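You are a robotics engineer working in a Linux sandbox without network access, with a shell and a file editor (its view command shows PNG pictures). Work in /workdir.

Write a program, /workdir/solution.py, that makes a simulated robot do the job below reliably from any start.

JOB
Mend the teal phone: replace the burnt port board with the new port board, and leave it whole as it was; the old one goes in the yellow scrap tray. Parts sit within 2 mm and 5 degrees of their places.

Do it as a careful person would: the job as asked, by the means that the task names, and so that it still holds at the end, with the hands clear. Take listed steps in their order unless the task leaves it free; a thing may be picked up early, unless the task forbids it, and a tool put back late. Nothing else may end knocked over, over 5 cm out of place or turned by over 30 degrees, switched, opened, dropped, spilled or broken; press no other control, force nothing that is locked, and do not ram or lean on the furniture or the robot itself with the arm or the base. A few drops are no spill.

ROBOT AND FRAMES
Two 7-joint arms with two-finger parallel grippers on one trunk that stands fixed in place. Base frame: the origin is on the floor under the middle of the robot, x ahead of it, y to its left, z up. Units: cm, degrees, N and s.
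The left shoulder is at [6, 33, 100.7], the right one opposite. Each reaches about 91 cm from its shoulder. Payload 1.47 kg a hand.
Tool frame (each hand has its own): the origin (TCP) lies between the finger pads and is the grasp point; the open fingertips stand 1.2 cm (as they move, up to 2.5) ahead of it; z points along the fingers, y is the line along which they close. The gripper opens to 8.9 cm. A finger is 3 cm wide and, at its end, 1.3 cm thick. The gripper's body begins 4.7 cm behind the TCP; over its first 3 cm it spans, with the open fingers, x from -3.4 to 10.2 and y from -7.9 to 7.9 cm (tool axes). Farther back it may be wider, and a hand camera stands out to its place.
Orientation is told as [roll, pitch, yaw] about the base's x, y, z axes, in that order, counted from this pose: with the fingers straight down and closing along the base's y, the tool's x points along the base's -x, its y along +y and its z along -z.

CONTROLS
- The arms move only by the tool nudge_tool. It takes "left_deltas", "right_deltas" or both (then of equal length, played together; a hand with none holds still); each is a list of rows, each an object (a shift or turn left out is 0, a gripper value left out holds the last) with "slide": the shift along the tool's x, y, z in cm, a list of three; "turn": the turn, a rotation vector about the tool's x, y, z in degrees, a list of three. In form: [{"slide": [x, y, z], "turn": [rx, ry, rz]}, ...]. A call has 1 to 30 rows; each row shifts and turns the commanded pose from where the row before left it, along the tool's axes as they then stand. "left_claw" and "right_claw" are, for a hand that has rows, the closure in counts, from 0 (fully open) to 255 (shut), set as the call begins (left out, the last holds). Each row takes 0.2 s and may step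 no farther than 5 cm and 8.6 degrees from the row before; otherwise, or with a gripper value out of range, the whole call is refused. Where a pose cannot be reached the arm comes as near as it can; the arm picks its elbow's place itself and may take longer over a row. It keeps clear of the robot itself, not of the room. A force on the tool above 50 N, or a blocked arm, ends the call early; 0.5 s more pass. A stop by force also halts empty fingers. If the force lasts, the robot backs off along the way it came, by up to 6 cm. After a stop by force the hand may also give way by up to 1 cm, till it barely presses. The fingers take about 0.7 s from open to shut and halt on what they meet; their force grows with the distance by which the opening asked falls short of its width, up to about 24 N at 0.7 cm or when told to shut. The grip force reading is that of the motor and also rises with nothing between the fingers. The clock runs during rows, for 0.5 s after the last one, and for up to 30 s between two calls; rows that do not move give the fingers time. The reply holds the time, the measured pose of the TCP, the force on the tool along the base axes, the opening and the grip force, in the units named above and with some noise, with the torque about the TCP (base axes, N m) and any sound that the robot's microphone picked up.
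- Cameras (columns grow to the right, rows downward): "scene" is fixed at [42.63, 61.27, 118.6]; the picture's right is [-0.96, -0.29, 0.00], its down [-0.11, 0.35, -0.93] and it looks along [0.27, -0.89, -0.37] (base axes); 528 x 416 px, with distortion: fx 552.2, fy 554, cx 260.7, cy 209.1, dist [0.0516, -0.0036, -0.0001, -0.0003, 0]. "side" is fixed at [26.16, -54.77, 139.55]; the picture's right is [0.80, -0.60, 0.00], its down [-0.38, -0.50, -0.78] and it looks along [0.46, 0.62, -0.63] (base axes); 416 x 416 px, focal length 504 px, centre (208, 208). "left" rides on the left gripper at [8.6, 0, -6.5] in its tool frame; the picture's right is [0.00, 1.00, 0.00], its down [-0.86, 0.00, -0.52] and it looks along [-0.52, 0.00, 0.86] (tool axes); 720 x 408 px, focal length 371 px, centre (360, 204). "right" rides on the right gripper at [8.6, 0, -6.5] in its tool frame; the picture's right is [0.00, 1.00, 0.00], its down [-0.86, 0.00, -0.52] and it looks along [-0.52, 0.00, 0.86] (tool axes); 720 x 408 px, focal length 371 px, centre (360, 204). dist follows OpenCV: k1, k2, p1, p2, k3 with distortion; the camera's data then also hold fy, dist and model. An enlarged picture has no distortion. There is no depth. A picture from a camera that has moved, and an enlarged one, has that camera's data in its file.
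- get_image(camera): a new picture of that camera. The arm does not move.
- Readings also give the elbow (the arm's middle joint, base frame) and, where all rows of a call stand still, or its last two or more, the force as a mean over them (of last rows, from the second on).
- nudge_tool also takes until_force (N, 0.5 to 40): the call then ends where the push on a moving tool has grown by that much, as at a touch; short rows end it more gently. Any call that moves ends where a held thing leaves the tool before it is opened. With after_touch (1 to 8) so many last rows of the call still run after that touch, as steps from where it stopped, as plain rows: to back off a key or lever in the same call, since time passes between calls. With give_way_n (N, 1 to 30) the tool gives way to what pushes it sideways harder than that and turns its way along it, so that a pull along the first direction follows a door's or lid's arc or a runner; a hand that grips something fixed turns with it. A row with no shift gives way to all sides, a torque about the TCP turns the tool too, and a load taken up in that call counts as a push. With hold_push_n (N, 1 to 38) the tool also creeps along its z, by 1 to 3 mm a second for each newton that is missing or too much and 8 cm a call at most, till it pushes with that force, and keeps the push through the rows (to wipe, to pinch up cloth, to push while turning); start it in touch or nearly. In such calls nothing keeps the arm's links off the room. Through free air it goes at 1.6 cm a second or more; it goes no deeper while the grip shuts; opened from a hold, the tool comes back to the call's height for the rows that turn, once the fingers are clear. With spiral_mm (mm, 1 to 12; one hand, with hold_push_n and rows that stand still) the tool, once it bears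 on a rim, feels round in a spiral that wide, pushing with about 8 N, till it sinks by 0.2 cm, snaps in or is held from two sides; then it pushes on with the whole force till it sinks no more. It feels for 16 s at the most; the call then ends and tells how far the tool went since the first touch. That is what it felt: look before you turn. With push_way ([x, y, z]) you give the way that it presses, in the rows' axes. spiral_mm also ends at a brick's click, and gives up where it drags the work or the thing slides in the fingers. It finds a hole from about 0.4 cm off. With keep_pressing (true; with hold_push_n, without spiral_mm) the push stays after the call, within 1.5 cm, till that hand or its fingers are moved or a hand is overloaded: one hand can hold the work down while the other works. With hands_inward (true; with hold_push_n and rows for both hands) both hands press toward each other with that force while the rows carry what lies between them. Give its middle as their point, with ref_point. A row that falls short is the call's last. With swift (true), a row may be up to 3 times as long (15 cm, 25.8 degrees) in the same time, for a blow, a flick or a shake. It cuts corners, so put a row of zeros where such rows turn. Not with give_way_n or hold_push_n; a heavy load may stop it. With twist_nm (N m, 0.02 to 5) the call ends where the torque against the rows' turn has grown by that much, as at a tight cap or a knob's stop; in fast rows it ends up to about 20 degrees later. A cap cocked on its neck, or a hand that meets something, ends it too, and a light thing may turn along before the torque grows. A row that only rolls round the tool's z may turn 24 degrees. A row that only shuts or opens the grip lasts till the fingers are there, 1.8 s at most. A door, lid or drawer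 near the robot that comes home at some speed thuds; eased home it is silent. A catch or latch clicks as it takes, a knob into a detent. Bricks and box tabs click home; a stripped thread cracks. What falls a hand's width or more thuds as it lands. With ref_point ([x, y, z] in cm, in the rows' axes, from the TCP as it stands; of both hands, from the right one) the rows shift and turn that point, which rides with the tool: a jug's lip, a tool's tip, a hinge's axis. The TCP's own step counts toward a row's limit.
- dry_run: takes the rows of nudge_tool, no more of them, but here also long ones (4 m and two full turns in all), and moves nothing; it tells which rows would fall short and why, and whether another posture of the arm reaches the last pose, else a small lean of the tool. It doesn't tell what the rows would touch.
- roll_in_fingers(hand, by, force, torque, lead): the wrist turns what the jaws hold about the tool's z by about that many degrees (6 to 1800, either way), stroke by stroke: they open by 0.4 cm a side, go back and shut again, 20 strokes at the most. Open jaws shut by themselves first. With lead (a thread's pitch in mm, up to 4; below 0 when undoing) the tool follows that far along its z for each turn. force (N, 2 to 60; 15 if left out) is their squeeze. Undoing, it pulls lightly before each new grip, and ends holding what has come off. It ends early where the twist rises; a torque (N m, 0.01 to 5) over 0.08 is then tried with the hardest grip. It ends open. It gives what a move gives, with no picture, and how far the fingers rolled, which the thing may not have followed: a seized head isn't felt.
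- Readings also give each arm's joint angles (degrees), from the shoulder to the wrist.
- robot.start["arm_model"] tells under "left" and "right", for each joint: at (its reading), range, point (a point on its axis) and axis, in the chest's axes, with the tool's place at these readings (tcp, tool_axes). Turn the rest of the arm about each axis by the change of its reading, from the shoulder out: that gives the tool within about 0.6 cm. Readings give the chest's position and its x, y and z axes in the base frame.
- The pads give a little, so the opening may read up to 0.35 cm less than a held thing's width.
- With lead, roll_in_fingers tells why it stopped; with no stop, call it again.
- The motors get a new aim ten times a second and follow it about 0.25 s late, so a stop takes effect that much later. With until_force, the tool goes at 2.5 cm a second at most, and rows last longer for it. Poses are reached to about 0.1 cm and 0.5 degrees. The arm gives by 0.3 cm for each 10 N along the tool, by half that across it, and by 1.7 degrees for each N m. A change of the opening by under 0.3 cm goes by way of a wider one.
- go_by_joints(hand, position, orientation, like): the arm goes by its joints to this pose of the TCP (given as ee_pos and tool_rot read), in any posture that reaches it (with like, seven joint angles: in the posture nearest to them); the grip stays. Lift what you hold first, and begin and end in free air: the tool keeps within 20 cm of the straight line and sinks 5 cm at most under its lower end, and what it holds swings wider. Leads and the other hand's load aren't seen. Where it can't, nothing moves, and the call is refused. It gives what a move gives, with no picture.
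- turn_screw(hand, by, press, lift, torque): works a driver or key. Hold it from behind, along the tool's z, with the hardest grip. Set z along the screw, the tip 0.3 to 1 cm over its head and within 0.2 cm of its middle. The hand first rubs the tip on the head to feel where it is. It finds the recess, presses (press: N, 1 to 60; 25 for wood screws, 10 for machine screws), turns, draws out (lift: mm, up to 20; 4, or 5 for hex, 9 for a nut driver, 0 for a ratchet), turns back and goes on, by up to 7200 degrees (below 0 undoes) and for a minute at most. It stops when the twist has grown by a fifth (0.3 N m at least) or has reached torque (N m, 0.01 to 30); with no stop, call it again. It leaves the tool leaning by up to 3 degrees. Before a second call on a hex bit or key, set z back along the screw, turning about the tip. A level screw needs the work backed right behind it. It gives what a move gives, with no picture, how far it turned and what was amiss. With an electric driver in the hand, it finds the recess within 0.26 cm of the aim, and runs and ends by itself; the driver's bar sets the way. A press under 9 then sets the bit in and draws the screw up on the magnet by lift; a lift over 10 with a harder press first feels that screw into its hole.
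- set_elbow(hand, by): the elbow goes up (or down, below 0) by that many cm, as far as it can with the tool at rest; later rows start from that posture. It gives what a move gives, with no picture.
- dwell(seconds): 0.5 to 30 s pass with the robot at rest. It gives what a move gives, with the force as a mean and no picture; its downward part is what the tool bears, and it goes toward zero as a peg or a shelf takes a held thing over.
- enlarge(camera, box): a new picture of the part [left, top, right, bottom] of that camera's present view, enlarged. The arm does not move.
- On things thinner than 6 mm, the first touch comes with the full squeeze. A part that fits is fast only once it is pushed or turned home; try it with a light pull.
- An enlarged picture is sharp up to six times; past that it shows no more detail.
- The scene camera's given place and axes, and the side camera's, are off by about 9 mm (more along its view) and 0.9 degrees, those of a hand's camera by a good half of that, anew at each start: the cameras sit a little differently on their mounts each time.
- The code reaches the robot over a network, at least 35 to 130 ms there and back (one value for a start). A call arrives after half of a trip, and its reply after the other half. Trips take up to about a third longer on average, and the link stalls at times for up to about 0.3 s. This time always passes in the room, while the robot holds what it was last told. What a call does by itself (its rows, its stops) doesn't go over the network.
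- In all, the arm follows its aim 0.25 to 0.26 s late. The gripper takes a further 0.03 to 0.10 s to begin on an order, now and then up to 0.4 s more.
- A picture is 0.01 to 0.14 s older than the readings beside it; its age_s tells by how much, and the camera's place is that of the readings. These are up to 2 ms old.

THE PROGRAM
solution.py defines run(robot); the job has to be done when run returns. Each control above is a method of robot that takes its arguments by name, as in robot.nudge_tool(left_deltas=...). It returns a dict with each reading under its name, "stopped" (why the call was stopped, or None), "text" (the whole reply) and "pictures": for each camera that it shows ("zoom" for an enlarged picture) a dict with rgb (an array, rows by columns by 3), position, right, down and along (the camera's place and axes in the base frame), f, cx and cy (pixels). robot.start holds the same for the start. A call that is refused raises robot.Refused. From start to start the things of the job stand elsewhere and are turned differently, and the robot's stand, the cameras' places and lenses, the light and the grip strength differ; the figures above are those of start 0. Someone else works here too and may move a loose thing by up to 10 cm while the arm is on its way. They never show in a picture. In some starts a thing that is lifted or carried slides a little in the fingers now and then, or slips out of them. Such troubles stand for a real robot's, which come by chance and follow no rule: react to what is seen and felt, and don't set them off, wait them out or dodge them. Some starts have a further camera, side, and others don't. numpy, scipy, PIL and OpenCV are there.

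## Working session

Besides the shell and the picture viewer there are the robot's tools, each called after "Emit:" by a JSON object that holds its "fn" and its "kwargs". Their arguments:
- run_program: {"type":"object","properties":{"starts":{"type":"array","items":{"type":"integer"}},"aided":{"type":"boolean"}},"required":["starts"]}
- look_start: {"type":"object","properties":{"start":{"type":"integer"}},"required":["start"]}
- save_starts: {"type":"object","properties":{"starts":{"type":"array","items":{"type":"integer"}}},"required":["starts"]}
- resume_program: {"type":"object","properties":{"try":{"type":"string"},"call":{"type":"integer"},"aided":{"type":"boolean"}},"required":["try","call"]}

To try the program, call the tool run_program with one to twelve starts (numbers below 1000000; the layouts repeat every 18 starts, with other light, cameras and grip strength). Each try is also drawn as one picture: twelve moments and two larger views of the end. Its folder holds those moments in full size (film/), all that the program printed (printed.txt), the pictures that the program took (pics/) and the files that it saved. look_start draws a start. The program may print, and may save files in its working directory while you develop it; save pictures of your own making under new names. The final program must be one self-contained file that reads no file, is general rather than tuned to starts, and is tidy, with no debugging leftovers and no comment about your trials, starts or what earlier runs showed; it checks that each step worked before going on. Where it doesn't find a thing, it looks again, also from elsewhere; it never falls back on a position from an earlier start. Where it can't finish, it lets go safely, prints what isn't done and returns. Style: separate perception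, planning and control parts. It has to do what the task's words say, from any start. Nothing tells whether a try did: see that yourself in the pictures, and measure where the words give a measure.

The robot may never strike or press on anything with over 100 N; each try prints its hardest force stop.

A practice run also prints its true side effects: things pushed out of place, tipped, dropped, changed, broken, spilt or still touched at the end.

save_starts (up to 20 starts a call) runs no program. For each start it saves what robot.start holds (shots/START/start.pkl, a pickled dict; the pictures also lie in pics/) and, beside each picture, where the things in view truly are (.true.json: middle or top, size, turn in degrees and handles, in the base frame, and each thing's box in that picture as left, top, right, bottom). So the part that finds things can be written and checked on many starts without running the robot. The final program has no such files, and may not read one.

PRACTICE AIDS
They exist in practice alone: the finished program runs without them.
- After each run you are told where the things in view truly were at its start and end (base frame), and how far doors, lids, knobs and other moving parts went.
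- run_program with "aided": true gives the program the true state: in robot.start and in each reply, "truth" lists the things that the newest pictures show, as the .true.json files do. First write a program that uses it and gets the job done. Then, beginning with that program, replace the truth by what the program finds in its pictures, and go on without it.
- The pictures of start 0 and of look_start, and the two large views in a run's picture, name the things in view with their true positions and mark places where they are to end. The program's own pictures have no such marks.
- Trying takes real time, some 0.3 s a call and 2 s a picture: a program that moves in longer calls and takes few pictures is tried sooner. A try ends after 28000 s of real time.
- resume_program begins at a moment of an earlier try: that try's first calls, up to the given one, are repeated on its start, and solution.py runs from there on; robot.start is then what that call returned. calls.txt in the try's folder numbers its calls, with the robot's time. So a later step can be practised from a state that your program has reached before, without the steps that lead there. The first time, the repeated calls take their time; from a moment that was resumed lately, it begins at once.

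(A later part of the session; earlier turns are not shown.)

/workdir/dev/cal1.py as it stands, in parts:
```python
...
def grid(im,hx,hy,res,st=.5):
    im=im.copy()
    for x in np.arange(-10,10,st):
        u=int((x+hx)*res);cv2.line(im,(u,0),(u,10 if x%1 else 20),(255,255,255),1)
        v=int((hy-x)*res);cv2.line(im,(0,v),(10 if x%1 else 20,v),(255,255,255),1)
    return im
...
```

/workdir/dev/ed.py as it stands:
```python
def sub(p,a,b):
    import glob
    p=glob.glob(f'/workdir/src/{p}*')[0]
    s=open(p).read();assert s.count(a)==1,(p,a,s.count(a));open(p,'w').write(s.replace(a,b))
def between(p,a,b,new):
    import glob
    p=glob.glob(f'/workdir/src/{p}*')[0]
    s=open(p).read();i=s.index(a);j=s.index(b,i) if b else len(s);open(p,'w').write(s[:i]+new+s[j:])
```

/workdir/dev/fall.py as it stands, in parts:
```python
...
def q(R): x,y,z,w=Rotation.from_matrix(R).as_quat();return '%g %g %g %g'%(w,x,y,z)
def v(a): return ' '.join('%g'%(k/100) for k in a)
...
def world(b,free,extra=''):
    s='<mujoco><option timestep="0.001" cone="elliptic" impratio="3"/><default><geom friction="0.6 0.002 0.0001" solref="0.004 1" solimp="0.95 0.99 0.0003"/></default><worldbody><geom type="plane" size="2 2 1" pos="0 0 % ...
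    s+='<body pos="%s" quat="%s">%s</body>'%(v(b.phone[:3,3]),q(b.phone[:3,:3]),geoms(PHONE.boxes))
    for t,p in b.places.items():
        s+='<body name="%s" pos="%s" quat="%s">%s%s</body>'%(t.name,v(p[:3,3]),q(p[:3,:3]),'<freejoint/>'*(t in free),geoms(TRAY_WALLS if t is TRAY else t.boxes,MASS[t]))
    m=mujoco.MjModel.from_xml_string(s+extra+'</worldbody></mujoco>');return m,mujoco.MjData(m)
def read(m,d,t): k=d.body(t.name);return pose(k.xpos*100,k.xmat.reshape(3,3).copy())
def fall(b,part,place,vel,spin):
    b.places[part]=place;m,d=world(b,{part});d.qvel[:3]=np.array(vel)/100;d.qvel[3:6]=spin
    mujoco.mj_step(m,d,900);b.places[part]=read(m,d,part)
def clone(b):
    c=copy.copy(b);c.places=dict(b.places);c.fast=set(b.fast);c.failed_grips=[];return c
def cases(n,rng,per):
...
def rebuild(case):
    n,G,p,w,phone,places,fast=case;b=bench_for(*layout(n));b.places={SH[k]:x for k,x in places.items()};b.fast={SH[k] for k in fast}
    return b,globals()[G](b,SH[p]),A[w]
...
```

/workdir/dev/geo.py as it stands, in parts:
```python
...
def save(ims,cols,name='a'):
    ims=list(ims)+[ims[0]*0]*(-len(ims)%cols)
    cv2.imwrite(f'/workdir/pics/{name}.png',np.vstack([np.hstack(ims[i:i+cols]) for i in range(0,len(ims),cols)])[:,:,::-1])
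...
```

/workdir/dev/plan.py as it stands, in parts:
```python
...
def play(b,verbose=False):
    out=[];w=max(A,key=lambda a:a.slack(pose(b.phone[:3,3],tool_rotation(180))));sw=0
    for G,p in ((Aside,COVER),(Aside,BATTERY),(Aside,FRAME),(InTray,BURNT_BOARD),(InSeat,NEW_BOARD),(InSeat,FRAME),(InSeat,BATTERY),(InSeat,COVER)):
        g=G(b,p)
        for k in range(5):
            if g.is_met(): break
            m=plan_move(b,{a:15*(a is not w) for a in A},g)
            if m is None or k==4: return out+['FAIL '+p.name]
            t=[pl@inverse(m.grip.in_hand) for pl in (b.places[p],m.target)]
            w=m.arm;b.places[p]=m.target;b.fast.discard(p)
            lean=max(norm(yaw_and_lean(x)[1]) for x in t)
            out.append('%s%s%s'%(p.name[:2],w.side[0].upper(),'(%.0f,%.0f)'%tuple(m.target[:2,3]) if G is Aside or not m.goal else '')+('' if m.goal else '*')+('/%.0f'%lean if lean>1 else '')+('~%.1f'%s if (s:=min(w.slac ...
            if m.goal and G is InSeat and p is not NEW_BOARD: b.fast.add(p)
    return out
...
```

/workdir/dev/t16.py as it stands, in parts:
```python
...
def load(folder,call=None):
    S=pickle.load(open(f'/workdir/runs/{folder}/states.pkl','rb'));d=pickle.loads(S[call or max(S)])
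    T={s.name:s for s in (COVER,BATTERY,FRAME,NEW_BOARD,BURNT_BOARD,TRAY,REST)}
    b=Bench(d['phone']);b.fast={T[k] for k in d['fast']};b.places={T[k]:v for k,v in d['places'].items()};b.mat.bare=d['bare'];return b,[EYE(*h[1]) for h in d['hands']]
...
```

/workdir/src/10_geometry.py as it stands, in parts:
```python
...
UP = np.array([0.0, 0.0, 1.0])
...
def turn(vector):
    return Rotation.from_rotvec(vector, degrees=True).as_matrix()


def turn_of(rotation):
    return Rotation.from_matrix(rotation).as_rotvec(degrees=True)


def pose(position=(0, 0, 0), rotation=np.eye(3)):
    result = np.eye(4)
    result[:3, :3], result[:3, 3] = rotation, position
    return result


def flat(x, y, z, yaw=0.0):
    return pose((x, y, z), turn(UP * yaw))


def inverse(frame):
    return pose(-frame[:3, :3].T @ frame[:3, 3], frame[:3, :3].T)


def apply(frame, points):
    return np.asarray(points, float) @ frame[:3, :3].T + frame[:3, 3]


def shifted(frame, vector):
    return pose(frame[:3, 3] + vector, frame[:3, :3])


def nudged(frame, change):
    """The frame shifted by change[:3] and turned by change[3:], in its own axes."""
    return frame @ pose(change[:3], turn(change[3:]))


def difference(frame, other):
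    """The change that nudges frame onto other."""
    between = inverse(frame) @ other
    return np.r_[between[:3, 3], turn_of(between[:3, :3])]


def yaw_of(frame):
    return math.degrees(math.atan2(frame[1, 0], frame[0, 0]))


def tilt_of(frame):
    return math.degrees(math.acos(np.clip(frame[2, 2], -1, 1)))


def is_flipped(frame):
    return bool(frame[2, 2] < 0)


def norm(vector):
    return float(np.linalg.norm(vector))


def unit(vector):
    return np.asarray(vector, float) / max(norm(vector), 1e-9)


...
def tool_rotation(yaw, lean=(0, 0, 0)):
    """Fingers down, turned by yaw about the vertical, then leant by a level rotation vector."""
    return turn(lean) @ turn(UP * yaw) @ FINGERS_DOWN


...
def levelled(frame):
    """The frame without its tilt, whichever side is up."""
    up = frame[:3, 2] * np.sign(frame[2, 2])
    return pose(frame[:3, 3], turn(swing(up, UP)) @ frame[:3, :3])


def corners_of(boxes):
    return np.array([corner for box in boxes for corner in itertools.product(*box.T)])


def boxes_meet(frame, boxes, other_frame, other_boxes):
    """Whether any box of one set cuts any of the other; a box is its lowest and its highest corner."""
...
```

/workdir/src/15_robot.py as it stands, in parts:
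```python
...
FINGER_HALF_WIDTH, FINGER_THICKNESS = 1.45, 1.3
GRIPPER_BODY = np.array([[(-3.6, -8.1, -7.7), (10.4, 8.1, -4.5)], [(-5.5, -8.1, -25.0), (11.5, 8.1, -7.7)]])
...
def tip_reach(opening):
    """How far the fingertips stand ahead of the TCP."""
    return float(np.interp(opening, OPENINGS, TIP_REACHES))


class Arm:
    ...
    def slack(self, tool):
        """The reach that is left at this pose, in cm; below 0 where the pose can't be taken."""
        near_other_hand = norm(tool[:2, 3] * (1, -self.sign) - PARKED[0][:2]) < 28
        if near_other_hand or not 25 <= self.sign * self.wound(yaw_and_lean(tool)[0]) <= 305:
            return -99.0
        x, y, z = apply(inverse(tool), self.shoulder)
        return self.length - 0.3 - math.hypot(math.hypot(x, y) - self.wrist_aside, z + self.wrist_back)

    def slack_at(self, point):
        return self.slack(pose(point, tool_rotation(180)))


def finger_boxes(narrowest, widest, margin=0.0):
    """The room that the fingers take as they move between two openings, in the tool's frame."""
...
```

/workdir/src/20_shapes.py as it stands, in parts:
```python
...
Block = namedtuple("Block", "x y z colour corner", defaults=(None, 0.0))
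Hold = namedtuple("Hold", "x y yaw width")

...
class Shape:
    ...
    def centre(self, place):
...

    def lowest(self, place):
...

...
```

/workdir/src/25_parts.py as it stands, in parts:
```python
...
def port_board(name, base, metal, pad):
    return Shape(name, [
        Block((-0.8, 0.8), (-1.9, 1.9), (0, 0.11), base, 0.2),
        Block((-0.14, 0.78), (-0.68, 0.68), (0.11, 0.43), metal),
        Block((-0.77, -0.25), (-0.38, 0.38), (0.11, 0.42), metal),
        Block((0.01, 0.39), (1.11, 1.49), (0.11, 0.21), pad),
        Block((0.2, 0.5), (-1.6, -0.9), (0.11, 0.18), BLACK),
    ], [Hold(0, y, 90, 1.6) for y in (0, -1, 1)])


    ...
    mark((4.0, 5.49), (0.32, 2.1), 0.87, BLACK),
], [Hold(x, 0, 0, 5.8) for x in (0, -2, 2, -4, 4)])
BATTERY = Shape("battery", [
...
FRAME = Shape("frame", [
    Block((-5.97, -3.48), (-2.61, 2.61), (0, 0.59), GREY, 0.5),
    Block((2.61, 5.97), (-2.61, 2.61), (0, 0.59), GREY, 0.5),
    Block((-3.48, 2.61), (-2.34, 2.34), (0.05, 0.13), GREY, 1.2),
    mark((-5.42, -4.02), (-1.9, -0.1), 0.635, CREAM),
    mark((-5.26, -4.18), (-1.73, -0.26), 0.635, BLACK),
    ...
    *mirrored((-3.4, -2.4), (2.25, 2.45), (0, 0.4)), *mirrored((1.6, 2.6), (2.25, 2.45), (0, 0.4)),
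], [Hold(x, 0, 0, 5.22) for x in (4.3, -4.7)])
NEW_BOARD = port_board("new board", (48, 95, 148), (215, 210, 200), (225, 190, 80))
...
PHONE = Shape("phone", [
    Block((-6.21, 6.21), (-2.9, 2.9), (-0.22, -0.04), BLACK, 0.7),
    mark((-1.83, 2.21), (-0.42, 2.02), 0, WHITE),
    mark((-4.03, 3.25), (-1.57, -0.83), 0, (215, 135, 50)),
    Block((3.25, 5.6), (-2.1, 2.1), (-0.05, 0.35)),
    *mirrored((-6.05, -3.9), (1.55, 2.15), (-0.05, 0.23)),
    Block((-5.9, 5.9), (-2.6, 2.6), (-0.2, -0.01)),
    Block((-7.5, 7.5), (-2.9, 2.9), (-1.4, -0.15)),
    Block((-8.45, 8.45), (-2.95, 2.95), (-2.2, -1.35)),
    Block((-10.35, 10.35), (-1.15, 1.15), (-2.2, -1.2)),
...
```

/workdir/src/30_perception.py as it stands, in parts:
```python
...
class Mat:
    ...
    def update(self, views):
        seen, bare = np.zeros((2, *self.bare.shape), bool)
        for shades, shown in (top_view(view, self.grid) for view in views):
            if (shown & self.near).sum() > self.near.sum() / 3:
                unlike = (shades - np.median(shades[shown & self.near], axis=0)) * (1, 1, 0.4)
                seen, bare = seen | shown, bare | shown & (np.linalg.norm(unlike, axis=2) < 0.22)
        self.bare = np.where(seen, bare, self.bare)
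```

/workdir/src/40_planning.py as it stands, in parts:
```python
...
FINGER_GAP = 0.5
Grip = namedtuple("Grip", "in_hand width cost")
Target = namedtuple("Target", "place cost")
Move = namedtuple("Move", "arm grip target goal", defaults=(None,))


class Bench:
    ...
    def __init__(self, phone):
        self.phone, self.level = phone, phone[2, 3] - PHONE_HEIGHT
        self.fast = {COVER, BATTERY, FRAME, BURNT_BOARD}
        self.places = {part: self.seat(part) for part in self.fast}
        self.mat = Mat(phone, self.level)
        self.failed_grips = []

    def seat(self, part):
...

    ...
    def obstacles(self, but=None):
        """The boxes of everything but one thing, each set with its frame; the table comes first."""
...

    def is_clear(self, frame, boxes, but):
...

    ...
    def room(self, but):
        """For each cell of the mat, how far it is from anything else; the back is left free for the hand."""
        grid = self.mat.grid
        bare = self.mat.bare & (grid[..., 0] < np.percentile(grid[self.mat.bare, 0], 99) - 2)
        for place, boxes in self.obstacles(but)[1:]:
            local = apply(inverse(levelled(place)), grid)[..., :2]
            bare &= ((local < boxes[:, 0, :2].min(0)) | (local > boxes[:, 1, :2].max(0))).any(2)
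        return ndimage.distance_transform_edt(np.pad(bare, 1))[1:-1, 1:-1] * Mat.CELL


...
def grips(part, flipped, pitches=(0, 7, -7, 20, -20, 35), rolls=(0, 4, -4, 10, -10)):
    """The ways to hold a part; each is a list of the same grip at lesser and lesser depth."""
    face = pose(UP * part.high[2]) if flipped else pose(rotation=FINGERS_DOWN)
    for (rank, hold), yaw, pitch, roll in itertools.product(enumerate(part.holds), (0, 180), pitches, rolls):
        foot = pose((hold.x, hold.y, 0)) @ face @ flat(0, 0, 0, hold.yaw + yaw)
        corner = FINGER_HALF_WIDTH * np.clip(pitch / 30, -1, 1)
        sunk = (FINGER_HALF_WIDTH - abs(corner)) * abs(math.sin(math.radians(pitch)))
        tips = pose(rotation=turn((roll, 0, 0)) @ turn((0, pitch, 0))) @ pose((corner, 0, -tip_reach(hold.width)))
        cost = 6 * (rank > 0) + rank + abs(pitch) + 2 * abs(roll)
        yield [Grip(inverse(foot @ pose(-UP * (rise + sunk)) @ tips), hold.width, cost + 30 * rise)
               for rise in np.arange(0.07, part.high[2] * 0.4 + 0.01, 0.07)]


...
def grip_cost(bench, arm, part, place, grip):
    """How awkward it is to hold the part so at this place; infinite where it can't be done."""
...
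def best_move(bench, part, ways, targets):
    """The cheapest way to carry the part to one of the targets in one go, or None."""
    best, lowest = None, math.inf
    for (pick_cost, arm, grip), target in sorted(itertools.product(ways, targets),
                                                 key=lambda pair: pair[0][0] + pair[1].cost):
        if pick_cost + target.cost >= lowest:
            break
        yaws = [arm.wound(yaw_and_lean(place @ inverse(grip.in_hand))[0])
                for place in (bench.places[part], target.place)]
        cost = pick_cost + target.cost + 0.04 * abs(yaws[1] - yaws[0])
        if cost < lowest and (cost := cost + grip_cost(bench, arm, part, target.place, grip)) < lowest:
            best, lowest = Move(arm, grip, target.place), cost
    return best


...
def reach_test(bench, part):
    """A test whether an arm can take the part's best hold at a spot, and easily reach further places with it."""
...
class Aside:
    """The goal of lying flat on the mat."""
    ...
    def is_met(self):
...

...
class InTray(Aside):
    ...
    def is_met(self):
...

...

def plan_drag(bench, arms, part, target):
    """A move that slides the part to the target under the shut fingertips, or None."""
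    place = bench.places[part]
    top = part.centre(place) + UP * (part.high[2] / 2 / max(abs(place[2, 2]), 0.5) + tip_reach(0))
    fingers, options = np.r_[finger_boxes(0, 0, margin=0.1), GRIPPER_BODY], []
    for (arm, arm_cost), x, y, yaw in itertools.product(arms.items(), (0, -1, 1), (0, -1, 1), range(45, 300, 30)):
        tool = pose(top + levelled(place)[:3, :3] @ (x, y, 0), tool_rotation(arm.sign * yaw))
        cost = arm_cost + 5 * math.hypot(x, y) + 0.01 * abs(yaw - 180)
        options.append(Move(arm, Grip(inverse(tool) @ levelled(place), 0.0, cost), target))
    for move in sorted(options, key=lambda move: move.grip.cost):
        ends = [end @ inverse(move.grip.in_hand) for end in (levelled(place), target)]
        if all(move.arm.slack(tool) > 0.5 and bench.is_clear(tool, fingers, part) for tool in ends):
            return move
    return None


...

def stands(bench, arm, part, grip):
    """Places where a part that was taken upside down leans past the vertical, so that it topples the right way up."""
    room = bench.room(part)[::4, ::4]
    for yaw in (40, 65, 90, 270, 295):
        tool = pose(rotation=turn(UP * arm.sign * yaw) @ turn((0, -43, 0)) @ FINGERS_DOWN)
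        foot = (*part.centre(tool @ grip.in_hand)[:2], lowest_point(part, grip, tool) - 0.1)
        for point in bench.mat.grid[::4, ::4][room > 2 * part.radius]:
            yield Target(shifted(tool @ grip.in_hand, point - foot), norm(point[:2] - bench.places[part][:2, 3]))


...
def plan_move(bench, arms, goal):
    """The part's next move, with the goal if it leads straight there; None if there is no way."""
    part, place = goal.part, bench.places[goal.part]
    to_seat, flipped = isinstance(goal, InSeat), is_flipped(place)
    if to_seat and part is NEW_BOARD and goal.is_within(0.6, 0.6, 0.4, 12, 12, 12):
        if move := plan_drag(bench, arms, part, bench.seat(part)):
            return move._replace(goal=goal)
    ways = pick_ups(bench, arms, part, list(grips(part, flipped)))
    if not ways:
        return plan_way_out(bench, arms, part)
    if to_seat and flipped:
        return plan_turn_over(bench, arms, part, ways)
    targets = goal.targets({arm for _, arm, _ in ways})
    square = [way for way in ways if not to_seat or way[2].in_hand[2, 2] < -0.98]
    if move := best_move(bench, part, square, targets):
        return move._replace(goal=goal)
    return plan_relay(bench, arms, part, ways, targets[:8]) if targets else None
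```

```bash
cd /workdir; cat > dev/fall2.py <<'E'
import sys;args=sys.argv[1:];sys.argv=['x'];exec(open('/workdir/dev/fall.py').read())
from collections import Counter
C=pickle.load(open('/workdir/dev/falls.pkl','rb'));R=Counter();t0=time.time();slow=0
for i,c in list(enumerate(C))[int(args[0])::int(args[1])]:
    b,g,w=rebuild(c);p=g.part
    if p is FRAME: g=Aside(b,p)
    t=tilt_of(b.places[p]);t1=time.time()
    if g.is_met(): k='met'
    else:
        m=plan_move(b,{a:15*(a is not w) for a in A},g);k='none' if m is None else 'grip' if m.grip.width else 'drag'
    slow=max(slow,time.time()-t1)
    R[p.name[-5:],[0,5,15,25,40,60,120,181][np.searchsorted([0,5,15,25,40,60,120,181],t+1e-9)],k]+=1
for key in sorted({k[:2] for k in R}): print(*key,{k:R[(*key,k)] for k in ('met','grip','drag','none') if R[(*key,k)]})
print(time.time()-t0,slow)
E
python3 dev/fall2.py 0 2
```

```text
board 5 {'met': 9, 'grip': 22, 'drag': 9, 'none': 3}
board 15 {'grip': 8}
board 25 {'met': 1, 'grip': 4, 'none': 1}
board 40 {'grip': 4, 'drag': 1, 'none': 2}
board 60 {'grip': 3, 'none': 3}
board 120 {'none': 1}
board 181 {'met': 1, 'grip': 1, 'drag': 1, 'none': 2}
cover 5 {'met': 13, 'grip': 28, 'drag': 2}
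cover 15 {'grip': 14}
cover 25 {'grip': 7}
cover 40 {'drag': 1, 'none': 4}
cover 60 {'drag': 3}
frame 5 {'met': 12, 'grip': 13}
frame 15 {'grip': 35}
frame 25 {'grip': 5, 'none': 2}
frame 40 {'drag': 1, 'none': 3}
frame 60 {'none': 1}
ttery 5 {'met': 5, 'grip': 23, 'drag': 1}
ttery 15 {'grip': 23}
ttery 25 {'grip': 13}
ttery 40 {'grip': 5}
ttery 60 {'grip': 2}
168.61991000175476 8.862335205078125
```

```bash
cd /workdir; cp -r src /tmp/src_041; cat > /tmp/e.py <<'E'
import sys;sys.path.insert(0,'/workdir/dev')
from ed import *
sub('20','Hold = namedtuple("Hold", "x y yaw width")','Hold = namedtuple("Hold", "x y yaw width firm", defaults=(True,))')
sub('25','[Hold(0, y, 90, 1.6) for y in (0, -1, 1)])','[Hold(0, y, 90, 1.6, abs(y) < 2) for y in (0, -1, 1, -2, 2)])')
sub('25','[Hold(x, 0, 0, 5.8) for x in (0, -2, 2, -4, 4)])','[Hold(x, 0, 0, 5.8, abs(x) < 5) for x in (0, -2, 2, -4, 4, -5.5, 5.5)])')
sub('25','[Hold(x, 0, 0, 5.22) for x in (4.3, -4.7)])','[Hold(x, 0, 0, 5.22, abs(x) < 5) for x in (4.3, -4.7, 5.6, -5.6)])')
sub('25','''    Block((-7.5, 7.5), (-2.9, 2.9), (-1.4, -0.15)),
''','''    Block((-6.25, 6.25), (-2.9, 2.9), (-1.4, -0.15)),
    Block((-7.5, 7.5), (-1.9, 1.9), (-1.4, -0.15)),
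''')
sub('40','''Grip = namedtuple("Grip", "in_hand width cost")''','''SHUT_HAND = np.r_[finger_boxes(0, 0, margin=0.1), GRIPPER_BODY]
Grip = namedtuple("Grip", "in_hand width cost firm")''')
sub('40','''Move = namedtuple("Move", "arm grip target goal", defaults=(None,))
''','''Carry = namedtuple("Carry", "arm grip target goal", defaults=(None,))
Push = namedtuple("Push", "arm start end on_top target goal", defaults=(None,))
''')
sub('40','best, lowest = Move(arm','best, lowest = Carry(arm')
sub('40','        self.failed_grips = []\n','        self.failed_grips, self.pushes = [], []\n')
sub('40','''        cost = 6 * (rank > 0) + rank + abs(pitch) + 2 * abs(roll)
        yield [Grip(inverse(foot @ pose(-UP * (rise + sunk)) @ tips), hold.width, cost + 30 * rise)
''','''        cost = 6 * (rank > 0) + 12 * (not hold.firm) + rank + abs(pitch) + 2 * abs(roll)
        firm = hold.firm and math.hypot(pitch, roll) < 11
        yield [Grip(inverse(foot @ pose(-UP * (rise + sunk)) @ tips), hold.width, cost + 30 * rise, firm)
''')
between('40','def plan_drag(','def stands(','''def drags(bench, arm, part, target):
    """Ways to slide the part to the target under the shut fingertips, the best first."""
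    place = levelled(bench.places[part])
    top = part.centre(bench.places[part]) + UP * (part.high[2] / 2 + tip_reach(0))
    offsets = sorted(itertools.product((0, -1, 1), (0, -1, 1), [0]), key=norm)
    for offset, yaw in itertools.product(offsets, (180, 135, 225, 90, 270)):
        start = pose(top + place[:3, :3] @ offset, tool_rotation(arm.sign * yaw))
        way = (target - place)[:3, 3] * (1, 1, 0)
        yield Push(arm, start, pose(place[:3, 3] + way, target[:3, :3]) @ inverse(place) @ start, True, target)


def shoves(bench, arm, part, target):
    """Ways to push the part to the target with the side of the shut fingers, the lowest first."""
    place = bench.places[part]
    x, y, _ = (target - place)[:3, 3]
    bearing = math.degrees(math.atan2(y, x))
    course = flat(*part.centre(place)[:2], part.lowest(place) + tip_reach(0), bearing)
    first, last = (apply(inverse(course) @ stop, part.corners)[:, 0].min() - FINGER_HALF_WIDTH
                   for stop in (place, target))
    for rise, aside, yaw in itertools.product(np.arange(0.1, 3, 0.15), (0, -1, 1), (0, 180)):
        start, catch, end = (pose(apply(course, (along, aside, rise)), tool_rotation(bearing + yaw))
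                             for along in (first - 0.5, first + 0.8, max(last, first + 1)))
        if boxes_meet(shifted(catch, 0.12 * UP), SHUT_HAND, place, part.boxes):
            yield Push(arm, start, end, False, target)


def plan_push(kind, bench, arms, part, target):
    """The first push of a kind that one of the arms can make without meeting anything else, or None."""
    for arm in sorted(arms, key=arms.get):
        for push in kind(bench, arm, part, target):
            stops = push.start, shifted(push.start, (push.end - push.start)[:3, 3] / 2), push.end
            if all(arm.slack(tool) > 0.5 and bench.is_clear(tool, SHUT_HAND, part) for tool in stops):
                return push
    return None


def ways_out(bench, part):
    """Where a push may take the part along the mat, and which kind; each with its cost."""
    place = bench.places[part]
    start = shifted(levelled(place), UP * (part.lowest(place) - part.lowest(levelled(place))))
    steepness = math.degrees(math.acos(min(abs(place[2, 2]), 1)))
    options = [(shoves, bearing, 0, 2) for bearing in range(0, 360, 90)]
    options += [(drags, bearing, turned, steepness + abs(turned) / 10)
                for bearing in range(0, 360, 22) for turned in (0, -30, 30) if steepness < 20]
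    for (kind, bearing, turned, cost), distance in itertools.product(options, (1, 2, 3, 4.5, 6, 9)):
        way = turn(UP * (yaw_of(start) + bearing)) @ (distance, 0, 0)
        path = [shifted(nudged(place, (0, 0, 0, 0, 0, share * turned)), share * way + 0.2 * UP) for share in (0.5, 1)]
        target = shifted(nudged(start, (0, 0, 0, 0, 0, turned)), way)
        if bench.mat.holds(target) and not any(boxes_meet(stop, part.boxes, bench.phone, PHONE.boxes) for stop in path):
            tried = sum(push.on_top == (kind is drags) and norm((push.target - target)[:2, 3]) < 0.7 * distance
                        for push in bench.pushes)
            crowded = sum(not bench.is_clear(stop, part.boxes, part) for stop in path)
            yield cost + distance + 8 * tried + 8 * crowded, kind, target


def plan_way_out(bench, arms, part):
    """A push that brings a leaning or hemmed-in part to where the fingers get round it, or just elsewhere."""
    reaches, options = reach_test(bench, part), []
    for cost, kind, target in ways_out(bench, part):
        free = any(reaches(arm, shifted(target, 0.05 * UP), margin=0.2) for arm in arms)
        options.append((cost + 14 * (not free), kind, target))
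    pushes = (plan_push(kind, bench, arms, part, target)
              for _, kind, target in sorted(options, key=lambda option: option[0])[:60])
    return next(filter(None, pushes), None)


''')
sub('40','plan_drag(bench, arms, part, bench.seat(part))','plan_push(drags, bench, arms, part, bench.seat(part))')
sub('40','''    square = [way for way in ways if not to_seat or way[2].in_hand[2, 2] < -0.98]
    if move := best_move(bench, part, square, targets):''','''    if move := best_move(bench, part, [way for way in ways if way[2].firm or not to_seat], targets):''')
sub('30','''        self.bare = np.where(seen, bare, self.bare)
''','''        self.bare = np.where(seen, bare, self.bare)

    def extent(self):
        """The mat's lowest and highest x and y."""
        return np.percentile(self.grid[self.bare][:, :2], (0.5, 99), axis=0)

    def holds(self, place):
        low, high = self.extent()
        return ((low + 2 < place[:2, 3]) & (place[:2, 3] < high - 2)).all()
''')
sub('40','(grid[..., 0] < np.percentile(grid[self.mat.bare, 0], 99) - 2)','(grid[..., 0] < self.mat.extent()[1, 0] - 2)')
E
python3 /tmp/e.py
cat > dev/fall3.py <<'E'
"recovery loop in my own model, till there is a grip"
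import sys;args=sys.argv[1:];sys.argv=['x'];exec(open('/workdir/dev/fall.py').read())
from collections import Counter
C=pickle.load(open('/workdir/dev/falls.pkl','rb'));R=Counter();t0=time.time();slow=0
def do(b,p,m):
    b.pushes.append(m);free=set(b.places)-b.fast
    if m.on_top:
        P=b.places[p]
        if abs(P[2,2])<.993: return
        pts=[m.start]*2
    ex='<body name="f" pos="0 0 0"><joint type="slide" axis="1 0 0" damping="40" stiffness="3000"/><joint type="slide" axis="0 1 0" damping="40" stiffness="3000"/><joint type="slide" axis="0 0 1" damping="40" stiffness="%g"/><joint type="hinge" axis="0 0 1" damping=".1" stiffness="5" armature=".001"/><geom type="box" mass=".2" friction="1.1" pos="%s" quat="%s" size=".0145 .013 .03"/></body>'%(0 if m.on_top else 3000,v((0,0,3-tip_reach(0))),q(m.start[:3,:3]))
    ex=ex.replace('pos="0 0 0"','pos="%s" gravcomp="1"'%v(m.start[:3,3]+UP*.2*m.on_top))
    mm,d=world(b,free,ex);way=(m.end-m.start)[:3,3]/100;ang=turn_of(m.end[:3,:3]@m.start[:3,:3].T)[2];N=int(norm(way)/.03/.02)+1
    if m.on_top: d.qfrc_applied[-2]=-3;mujoco.mj_step(mm,d,300)
    for k in range(N):
        mm.qpos_spring[-4:-2]=way[:2]*(k+1)/N;mm.qpos_spring[-1]=math.radians(ang)*(k+1)/N;mujoco.mj_step(mm,d,20)
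        if norm(d.qpos[-4:-2]-mm.qpos_spring[-4:-2])*3000>8: break
    for t in free: b.places[t]=read(mm,d,t)
    mm,d=world(b,free);mujoco.mj_step(mm,d,600)
    for t in free: b.places[t]=read(mm,d,t)
sel=[int(a) for a in args[2:]] or range(int(args[0]),len(C),int(args[1]))
for i in sel:
    b,g,w=rebuild(C[i]);p=g.part;out=[];ok=False;T0=tilt_of(b.places[p])
    for k in range(8):
        P=b.places[p]
        if P[2,3]<70: out.append('OFF');break
        arms={a:15*(a is not w) for a in A};fl=is_flipped(P)
        if any(grip_cost(b,a,p,P,gr)<99 for ds in sorted(grips(p,fl),key=lambda d:d[0].cost) for a in A if a.slack(P@inverse(ds[0].in_hand))>0 for gr in ds) or type(g) is InTray and g.is_met(): ok=True;break
        t1=time.time();m=plan_way_out(b,arms,p);slow=max(slow,time.time()-t1)
        if m is None: out.append('NONE');break
        do(b,p,m);out.append('%s%.0f>%.1f/t%.0f'%('D' if m.on_top else 'S',norm((m.end-m.start)[:3,3]),norm((b.places[p]-P)[:2,3]),tilt_of(b.places[p])))
    R[p.name[-5:],ok,len(out)]+=1
    if out and (not ok or len(out)>2 or args[2:] or (tilt_of(b.places[p])>90)!=(T0>90)): print(i,C[i][0],p.name,'t%.0f'%T0,(inverse(b.phone)@C[i][5][p.name])[:3,3].round(1),*out,'ok' if ok else 'FAIL',flush=True)
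print(sorted(R.items()),time.time()-t0,slow)
E
sed -i 's/c.failed_grips=\[\]/c.failed_grips=[];c.pushes=[]/' dev/fall.py; sed -i "s/lean=max(norm/lean=max(norm/" dev/plan.py
python3 dev/fall.py make; (timeout 500 python3 dev/fall3.py 0 2 > /tmp/a.txt 2>&1 & timeout 500 python3 dev/fall3.py 1 2 > /tmp/b.txt 2>&1; wait); cat /tmp/a.txt /tmp/b.txt
```

```text
584
cover 144 [76 11 19 18 11  9  0  0]
battery 144 [45 23 24 26 17  9  0  0]
frame 144 [41 25 42 30  5  1  0  0]
new board 80 [43  6  6  8  8  7  0  2]
burnt board 72 [39  3  5  6 12  1  2  4]
16 0 new board t180 [ 7.5  4.7 -1.7] D1>0.8/t180 D1>0.8/t180 D6>5.4/t180 ok
34 1 cover t41 [ 0.1  3.6 -0.2] S6>2.5/t0 D3>2.5/t0 D1>0.8/t0 ok
64 2 cover t41 [ 0.1  3.6 -0.3] S6>2.4/t0 D3>2.5/t0 D1>0.9/t0 ok
174 5 burnt board t33 [ 9.6  3.2 -1.7] NONE FAIL
240 7 new board t47 [ 7.3  2.8 -0.9] S2>0.9/t44 NONE FAIL
242 7 new board t0 [10.4  3.5 -2.2] NONE FAIL
398 12 frame t37 [-5.6  3.6 -0.6] S2>1.0/t36 S2>1.0/t33 S2>0.9/t31 S2>0.1/t33 S5>4.5/t29 ok
408 12 frame t42 [-5.3  3.2 -0.4] S2>1.0/t39 S2>1.0/t37 S2>0.6/t36 S3>0.0/t36 S7>6.0/t31 S2>1.0/t29 ok
432 13 burnt board t0 [ 6.6  5.1 -2.2] NONE FAIL
562 17 frame t0 [10.6  8.7 -2.2] NONE FAIL
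[(('board', False, 1), 3), (('board', False, 2), 1), (('board', True, 0), 64), (('board', True, 1), 6), (('board', True, 2), 1), (('board', True, 3), 1), (('cover', True, 0), 65), (('cover', True, 1), 4), (('cover', True, 2), 1), (('cover', True, 3), 2), (('frame', False, 1), 1), (('frame', True, 0), 68), (('frame', True, 1), 1), (('frame', True, 5), 1), (('frame', True, 6), 1), (('ttery', True, 0), 70), (('ttery', True, 1), 2)] 91.7009665966034 4.15112829208374
45 1 burnt board t162 [ 5.6  5.  -1.5] D1>0.0/t162 D3>0.0/t162 D1>0.0/t162 D3>0.0/t162 D1>0.0/t162 D1>0.0/t162 D1>0.0/t162 D1>0.0/t162 FAIL
205 6 burnt board t62 [ 2.1  3.1 -0.5] S1>0.0/t62 S2>0.7/t48 S2>0.4/t42 S2>0.9/t35 NONE FAIL
253 7 cover t41 [ 0.2  3.6 -0.2] S6>2.6/t0 D3>2.5/t0 D1>0.9/t0 ok
279 8 frame t38 [-4.   3.5 -0.5] S2>1.0/t37 S2>0.3/t36 S2>1.0/t35 S2>1.0/t34 S2>1.0/t33 S2>1.0/t32 S2>1.0/t31 S2>1.0/t30 FAIL
285 8 cover t45 [-0.5  3.3 -0.1] S6>2.9/t0 D3>2.6/t0 D1>0.9/t0 ok
305 9 new board t5 [ 2.6  5.  -2. ] S2>1.0/t7 D1>0.0/t7 D1>0.0/t7 D1>0.0/t7 D1>0.0/t7 D1>0.0/t7 D3>0.0/t7 D3>0.0/t7 FAIL
375 11 new board t27 [ 9.3  2.9 -1.6] NONE FAIL
431 13 frame t29 [-1.6  3.  -0.1] S2>1.7/t31 S2>1.2/t31 S2>1.0/t30 S2>1.0/t30 S2>1.0/t29 S2>0.3/t27 S2>1.0/t27 S2>1.0/t27 FAIL
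489 15 cover t35 [-0.2  4.1 -0.5] S6>1.2/t22 S2>1.0/t22 S2>1.0/t22 ok
[(('board', False, 1), 1), (('board', False, 5), 1), (('board', False, 8), 2), (('board', True, 0), 68), (('board', True, 1), 3), (('board', True, 2), 1), (('cover', True, 0), 56), (('cover', True, 1), 11), (('cover', True, 2), 2), (('cover', True, 3), 3), (('frame', False, 8), 2), (('frame', True, 0), 69), (('frame', True, 1), 1), (('ttery', True, 0), 72)] 128.7301950454712 2.624706268310547
```

```bash
cd /workdir; cat > dev/fall4.py <<'E'
import sys;args=sys.argv[1:];sys.argv=['x'];exec(open('/workdir/dev/fall.py').read())
C=pickle.load(open('/workdir/dev/falls.pkl','rb'))
def top(b,p,m,title):
    im=np.full((360,360,3),255,'u1');c=p.centre(b.places[p])
    px=lambda P:np.c_[180-(P[:,1]-c[1])*12,180-(P[:,0]-c[0])*12].astype('i4')
    lo,hi=b.mat.extent();cv2.rectangle(im,*px(np.array([lo,hi])).tolist(),(255,200,200),1)
    def bx(f,B,col):
        for k in B: cv2.polylines(im,[cv2.convexHull(px(apply(f,corners_of([k]))))],True,col,1)
    for f,B in b.obstacles(p)[1:]: bx(f,B,(120,120,120))
    bx(b.places[p],p.boxes,(0,0,255))
    if m:
        bx(m.target,p.boxes,(0,200,0))
        for t in (m.start,m.end): bx(t,SHUT_HAND[[0,2]],(255,0,0))
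    cv2.putText(im,title,(4,14),0,.45,(0,0,0));im[-1]=0;im[:,-1]=0;return im
ims=[]
for i in map(int,args):
    b,g,w=rebuild(C[i]);p=g.part;m=plan_way_out(b,{a:15*(a is not w) for a in A},p);c=p.centre(b.places[p])
    ims.append(top(b,p,m,'%d %s t%.0f sl %.0f %.0f'%(i,p.name,tilt_of(b.places[p]),*[a.slack_at(c+2.4*UP) for a in A])))
save(ims,4)
E
python3 dev/fall4.py 174 240 242 432 562 45 205 305 375 279 431 408
```

```text
(no output)
```

View /workdir/pics/a.png

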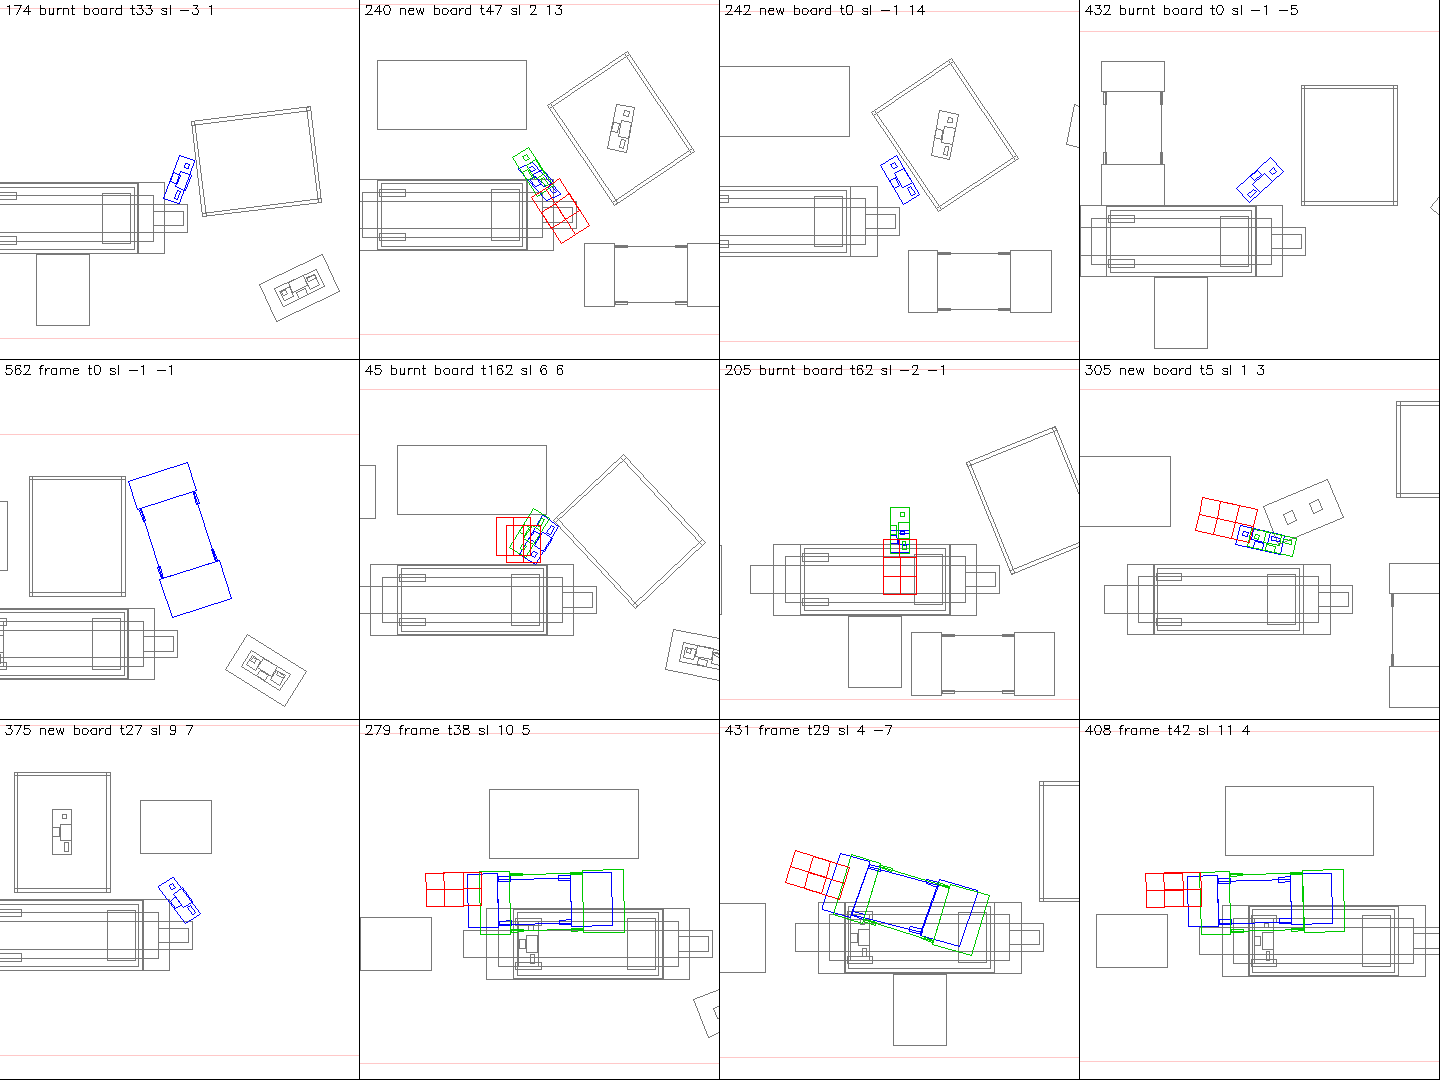

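```bash
cd /workdir; cat > /tmp/e.py <<'E'
import sys;sys.path.insert(0,'/workdir/dev')
from ed import *
between('40','def drags(','def stands(','''def shut_tips_at(arm, point, yaw, lean):
    """The tool's pose that has the shut fingertips at the point, pointing away from the shoulder by lean."""
    rotation = tool_rotation(yaw, lean * unit(np.cross(point - arm.shoulder, UP)))
    edge = FINGER_HALF_WIDTH * math.sin(math.radians(lean))
    return pose(point + UP * edge - rotation[:, 2] * tip_reach(0), rotation)


def drags(bench, arm, part, target, lean):
    """Ways to slide the part to the target under the shut fingertips, the best first."""
    place = levelled(bench.places[part])
    top = part.centre(bench.places[part]) + UP * part.high[2] / 2
    change = shifted(target, UP * (place - target)[2, 3]) @ inverse(place)
    offsets = sorted(itertools.product((0, -0.8, 0.8, -1.6, 1.6), (0, -1, 1), [0]), key=norm)
    yaws = sorted(yaw_of(place) + np.arange(0, 360, 45), key=lambda yaw: abs(yaw % 360 - 180))
    for offset, yaw in itertools.product(offsets, yaws):
        start = shut_tips_at(arm, top + place[:3, :3] @ offset, yaw, lean)
        yield Push(arm, start, change @ start, True, target)


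def shoves(bench, arm, part, target, lean):
    """Ways to push the part to the target with the side of the shut fingers, the lowest first."""
    place = bench.places[part]
    x, y, _ = (target - place)[:3, 3]
    bearing = math.degrees(math.atan2(y, x))
    course = flat(*part.centre(place)[:2], part.lowest(place), bearing)
    first, last = (apply(inverse(course) @ stop, part.corners)[:, 0].min() - FINGER_HALF_WIDTH
                   for stop in (place, target))
    for aside, rise, yaw in itertools.product((0, -1, 1, -2.2, 2.2), np.arange(0.1, 3, 0.2), (bearing, bearing + 180)):
        start = shut_tips_at(arm, apply(course, (first - 0.5, aside, rise)), yaw, lean)
        if boxes_meet(shifted(start, course[:3, :3] @ (1.3, 0, 0.12)), SHUT_HAND, place, part.boxes):
            yield Push(arm, start, shifted(start, course[:3, 0] * max(last - first + 0.5, 1.5)), False, target)


def plan_push(kind, bench, arms, part, target):
    """The first push of a kind that one of the arms can make without meeting anything else, or None."""
    for lean, arm in itertools.product((0, 15, 30), sorted(arms, key=arms.get)):
        if -5 < arm.slack(shut_tips_at(arm, bench.places[part][:3, 3], 180, lean)) < (5 if lean else math.inf):
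            for push in kind(bench, arm, part, target, lean):
                stops = push.start, shifted(push.start, (push.end - push.start)[:3, 3] / 2), push.end
                if all(arm.slack(shifted(tool, 2 * UP)) > 1 and bench.is_clear(tool, SHUT_HAND, part)
                       for tool in stops):
                    return push
    return None


def ways_out(bench, part):
    """Where a push may take the part along the mat, and which kind of push; each with its cost."""
    place = bench.places[part]
    start = shifted(levelled(place), UP * (part.lowest(place) - part.lowest(levelled(place))))
    steepness = norm(difference(place, start)[3:])
    options = [(shoves, bearing, 0, 2) for bearing in range(0, 360, 90)]
    options += [(drags, bearing, turned, 0.8 * steepness + abs(turned) / 10)
                for bearing in range(0, 360, 30) for turned in (0, -30, 30)]
    for (kind, bearing, turned, cost), distance in itertools.product(options, (1.5, 2.5, 3.5, 5, 7, 10)):
        way = turn(UP * (yaw_of(start) + bearing)) @ (distance, 0, 0)
        target = shifted(nudged(start, (0, 0, 0, 0, 0, turned)), way)
        path = shifted(place, way / 2 + 0.2 * UP), shifted(target, 0.2 * UP)
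        if bench.mat.holds(target) and not any(boxes_meet(stop, part.boxes, bench.phone, PHONE.boxes) for stop in path):
            tried = sum(push.on_top == (kind is drags) and norm((push.target - target)[:2, 3]) < 0.7 * distance
                        for push in bench.pushes)
            crowded = sum(not bench.is_clear(stop, part.boxes, part) for stop in path)
            yield cost + distance + 8 * tried + 5 * crowded, kind, target


def plan_way_out(bench, arms, part):
    """A push that brings a leaning or hemmed-in part to where the fingers get round it, or just elsewhere."""
    reaches, options = reach_test(bench, part), []
    for cost, kind, target in ways_out(bench, part):
        free = any(reaches(arm, shifted(target, 0.05 * UP), margin=0.2) for arm in arms)
        options.append((cost + 10 * (not free), kind, target))
    pushes = (plan_push(kind, bench, arms, part, target)
              for _, kind, target in sorted(options, key=lambda option: option[0])[:60])
    return next(filter(None, pushes), None)


''')
E
python3 /tmp/e.py
python3 - <<'E'
s=open('/workdir/dev/fall3.py').read()
a=s.index("    if m.on_top:\n        P=");b=s.index("    ex='<body")
s=s[:a]+s[b:]
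s=s.replace("v((0,0,3-tip_reach(0)))","v(m.start[:3,2]*(tip_reach(0)-3))").replace("UP*.2*m.on_top","UP*1*m.on_top").replace("mujoco.mj_step(mm,d,300)","mujoco.mj_step(mm,d,700)")
open('/workdir/dev/fall3.py','w').write(s)
E
(timeout 560 python3 dev/fall3.py 0 2 > /tmp/a.txt 2>&1 & timeout 560 python3 dev/fall3.py 1 2 > /tmp/b.txt 2>&1; wait); cat /tmp/a.txt /tmp/b.txt
```

```text
16 0 new board t180 [ 7.5  4.7 -1.7] D2>0.0/t180 D2>1.3/t180 D5>4.4/t180 ok
174 5 burnt board t33 [ 9.6  3.2 -1.7] D2>1.2/t0 D2>1.3/t0 D1>0.9/t0 D1>1.2/t0 D2>1.3/t0 ok
240 7 new board t47 [ 7.3  2.8 -0.9] S4>0.5/t45 S3>0.1/t44 D1>1.5/t0 D2>1.3/t0 D2>1.3/t0 D2>1.3/t0 D2>2.3/t0 D2>1.3/t0 FAIL
242 7 new board t0 [10.4  3.5 -2.2] NONE FAIL
[(('board', False, 1), 1), (('board', False, 8), 1), (('board', True, 0), 64), (('board', True, 1), 7), (('board', True, 2), 1), (('board', True, 3), 1), (('board', True, 5), 1), (('cover', True, 0), 65), (('cover', True, 1), 4), (('cover', True, 2), 3), (('frame', True, 0), 68), (('frame', True, 1), 3), (('frame', True, 2), 1), (('ttery', True, 0), 70), (('ttery', True, 1), 2)] 114.91245579719543 7.408488035202026
45 1 burnt board t162 [ 5.6  5.  -1.5] D1>1.4/t180 D2>1.3/t180 D2>1.3/t180 D3>2.3/t180 D2>1.3/t180 D1>1.3/t180 D2>1.3/t180 D1>1.3/t180 FAIL
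205 6 burnt board t62 [ 2.1  3.1 -0.5] S2>0.0/t62 S2>0.0/t62 S2>0.0/t62 S2>0.0/t62 S2>0.0/t62 S2>0.0/t62 S2>0.0/t62 S2>0.0/t62 FAIL
307 9 new board t34 [ 3.9  5.8 -1.4] S3>1.0/t6 D1>1.3/t5 D1>1.2/t0 D2>1.4/t0 ok
431 13 frame t29 [-1.6  3.  -0.1] S5>1.2/t25 S3>1.2/t26 S2>0.4/t0 D2>1.3/t0 D1>1.3/t0 D2>1.3/t0 D1>1.2/t0 D1>1.1/t0 FAIL
489 15 cover t35 [-0.2  4.1 -0.5] S5>1.4/t22 D4>2.9/t0 D2>1.3/t0 ok
[(('board', False, 8), 2), (('board', True, 0), 68), (('board', True, 1), 4), (('board', True, 2), 1), (('board', True, 4), 1), (('cover', True, 0), 56), (('cover', True, 1), 11), (('cover', True, 2), 4), (('cover', True, 3), 1), (('frame', False, 8), 1), (('frame', True, 0), 69), (('frame', True, 1), 2), (('ttery', True, 0), 72)] 129.89426827430725 4.7329888343811035
```

```bash
cd /workdir; cat > /tmp/e.py <<'E'
import sys;sys.path.insert(0,'/workdir/dev')
from ed import *
sub('40','''        options.append((cost + 10 * (not free), kind, target))
''','''        stuck = 0 if free else 30 - 2.5 * min(norm((target - bench.places[part])[:2, 3]), 4)
        options.append((cost + stuck, kind, target))
''')
E
python3 /tmp/e.py; (timeout 560 python3 dev/fall3.py 0 2 > /tmp/a.txt 2>&1 & timeout 560 python3 dev/fall3.py 1 2 > /tmp/b.txt 2>&1; wait); cat /tmp/a.txt /tmp/b.txt | cut -c1-400
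```

```text
174 5 burnt board t33 [ 9.6  3.2 -1.7] D5>1.1/t96 S3>0.8/t0 D3>2.1/t0 D4>3.0/t0 ok
240 7 new board t47 [ 7.3  2.8 -0.9] S4>0.5/t45 S4>0.1/t45 D2>2.6/t0 D2>1.3/t0 D2>1.3/t0 D2>1.3/t0 D1>1.3/t0 D3>2.3/t0 FAIL
242 7 new board t0 [10.4  3.5 -2.2] NONE FAIL
[(('board', False, 1), 1), (('board', False, 8), 1), (('board', True, 0), 64), (('board', True, 1), 7), (('board', True, 2), 2), (('board', True, 4), 1), (('cover', True, 0), 65), (('cover', True, 1), 4), (('cover', True, 2), 3), (('frame', True, 0), 68), (('frame', True, 1), 3), (('frame', True, 2), 1), (('ttery', True, 0), 70), (('ttery', True, 1), 2)] 110.98144149780273 7.381098985671997
45 1 burnt board t162 [ 5.6  5.  -1.5] D3>3.2/t180 D2>2.3/t180 D1>1.3/t180 D5>4.4/t180 D1>1.3/t180 D10>8.6/t180 D3>3.1/t180 D7>6.1/t180 FAIL
205 6 burnt board t62 [ 2.1  3.1 -0.5] S2>0.0/t62 S2>0.0/t62 S2>0.0/t62 S2>0.0/t62 S2>0.0/t62 S2>0.0/t62 S2>0.0/t62 NONE FAIL
307 9 new board t34 [ 3.9  5.8 -1.4] S4>1.0/t6 D4>3.1/t0 D4>3.2/t0 ok
431 13 frame t29 [-1.6  3.  -0.1] S5>1.2/t25 S4>1.2/t26 S11>2.5/t0 ok
489 15 cover t35 [-0.2  4.1 -0.5] S5>1.4/t22 D4>2.9/t0 D2>1.3/t0 ok
[(('board', False, 8), 2), (('board', True, 0), 68), (('board', True, 1), 4), (('board', True, 2), 1), (('board', True, 3), 1), (('cover', True, 0), 56), (('cover', True, 1), 11), (('cover', True, 2), 4), (('cover', True, 3), 1), (('frame', True, 0), 69), (('frame', True, 1), 2), (('frame', True, 3), 1), (('ttery', True, 0), 72)] 112.97902488708496 3.7088377475738525
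```

```bash
cd /workdir; cat > dev/fall5.py <<'E'
import sys;ids=sys.argv[1:];sys.argv=['x','0','1'];src=open('/workdir/dev/fall3.py').read();exec(src[:src.index('sel=')])
s4=open('/workdir/dev/fall4.py').read();exec(s4[s4.index('def top'):s4.index('ims=[]')])
ims=[]
for i in map(int,ids):
    b,g,w=rebuild(C[i]);p=g.part
    for k in range(6):
        m=plan_way_out(b,{a:15*(a is not w) for a in A},p);c=p.centre(b.places[p])
        ims.append(top(b,p,m,'%d t%.0f z%.1f sl %.0f %.0f'%(i,tilt_of(b.places[p]),p.lowest(b.places[p]),*[a.slack_at(c+2.4*UP) for a in A])))
        if m: do(b,p,m)
save(ims,4)
E
python3 dev/fall5.py 45 240
```

```text
(no output)
```

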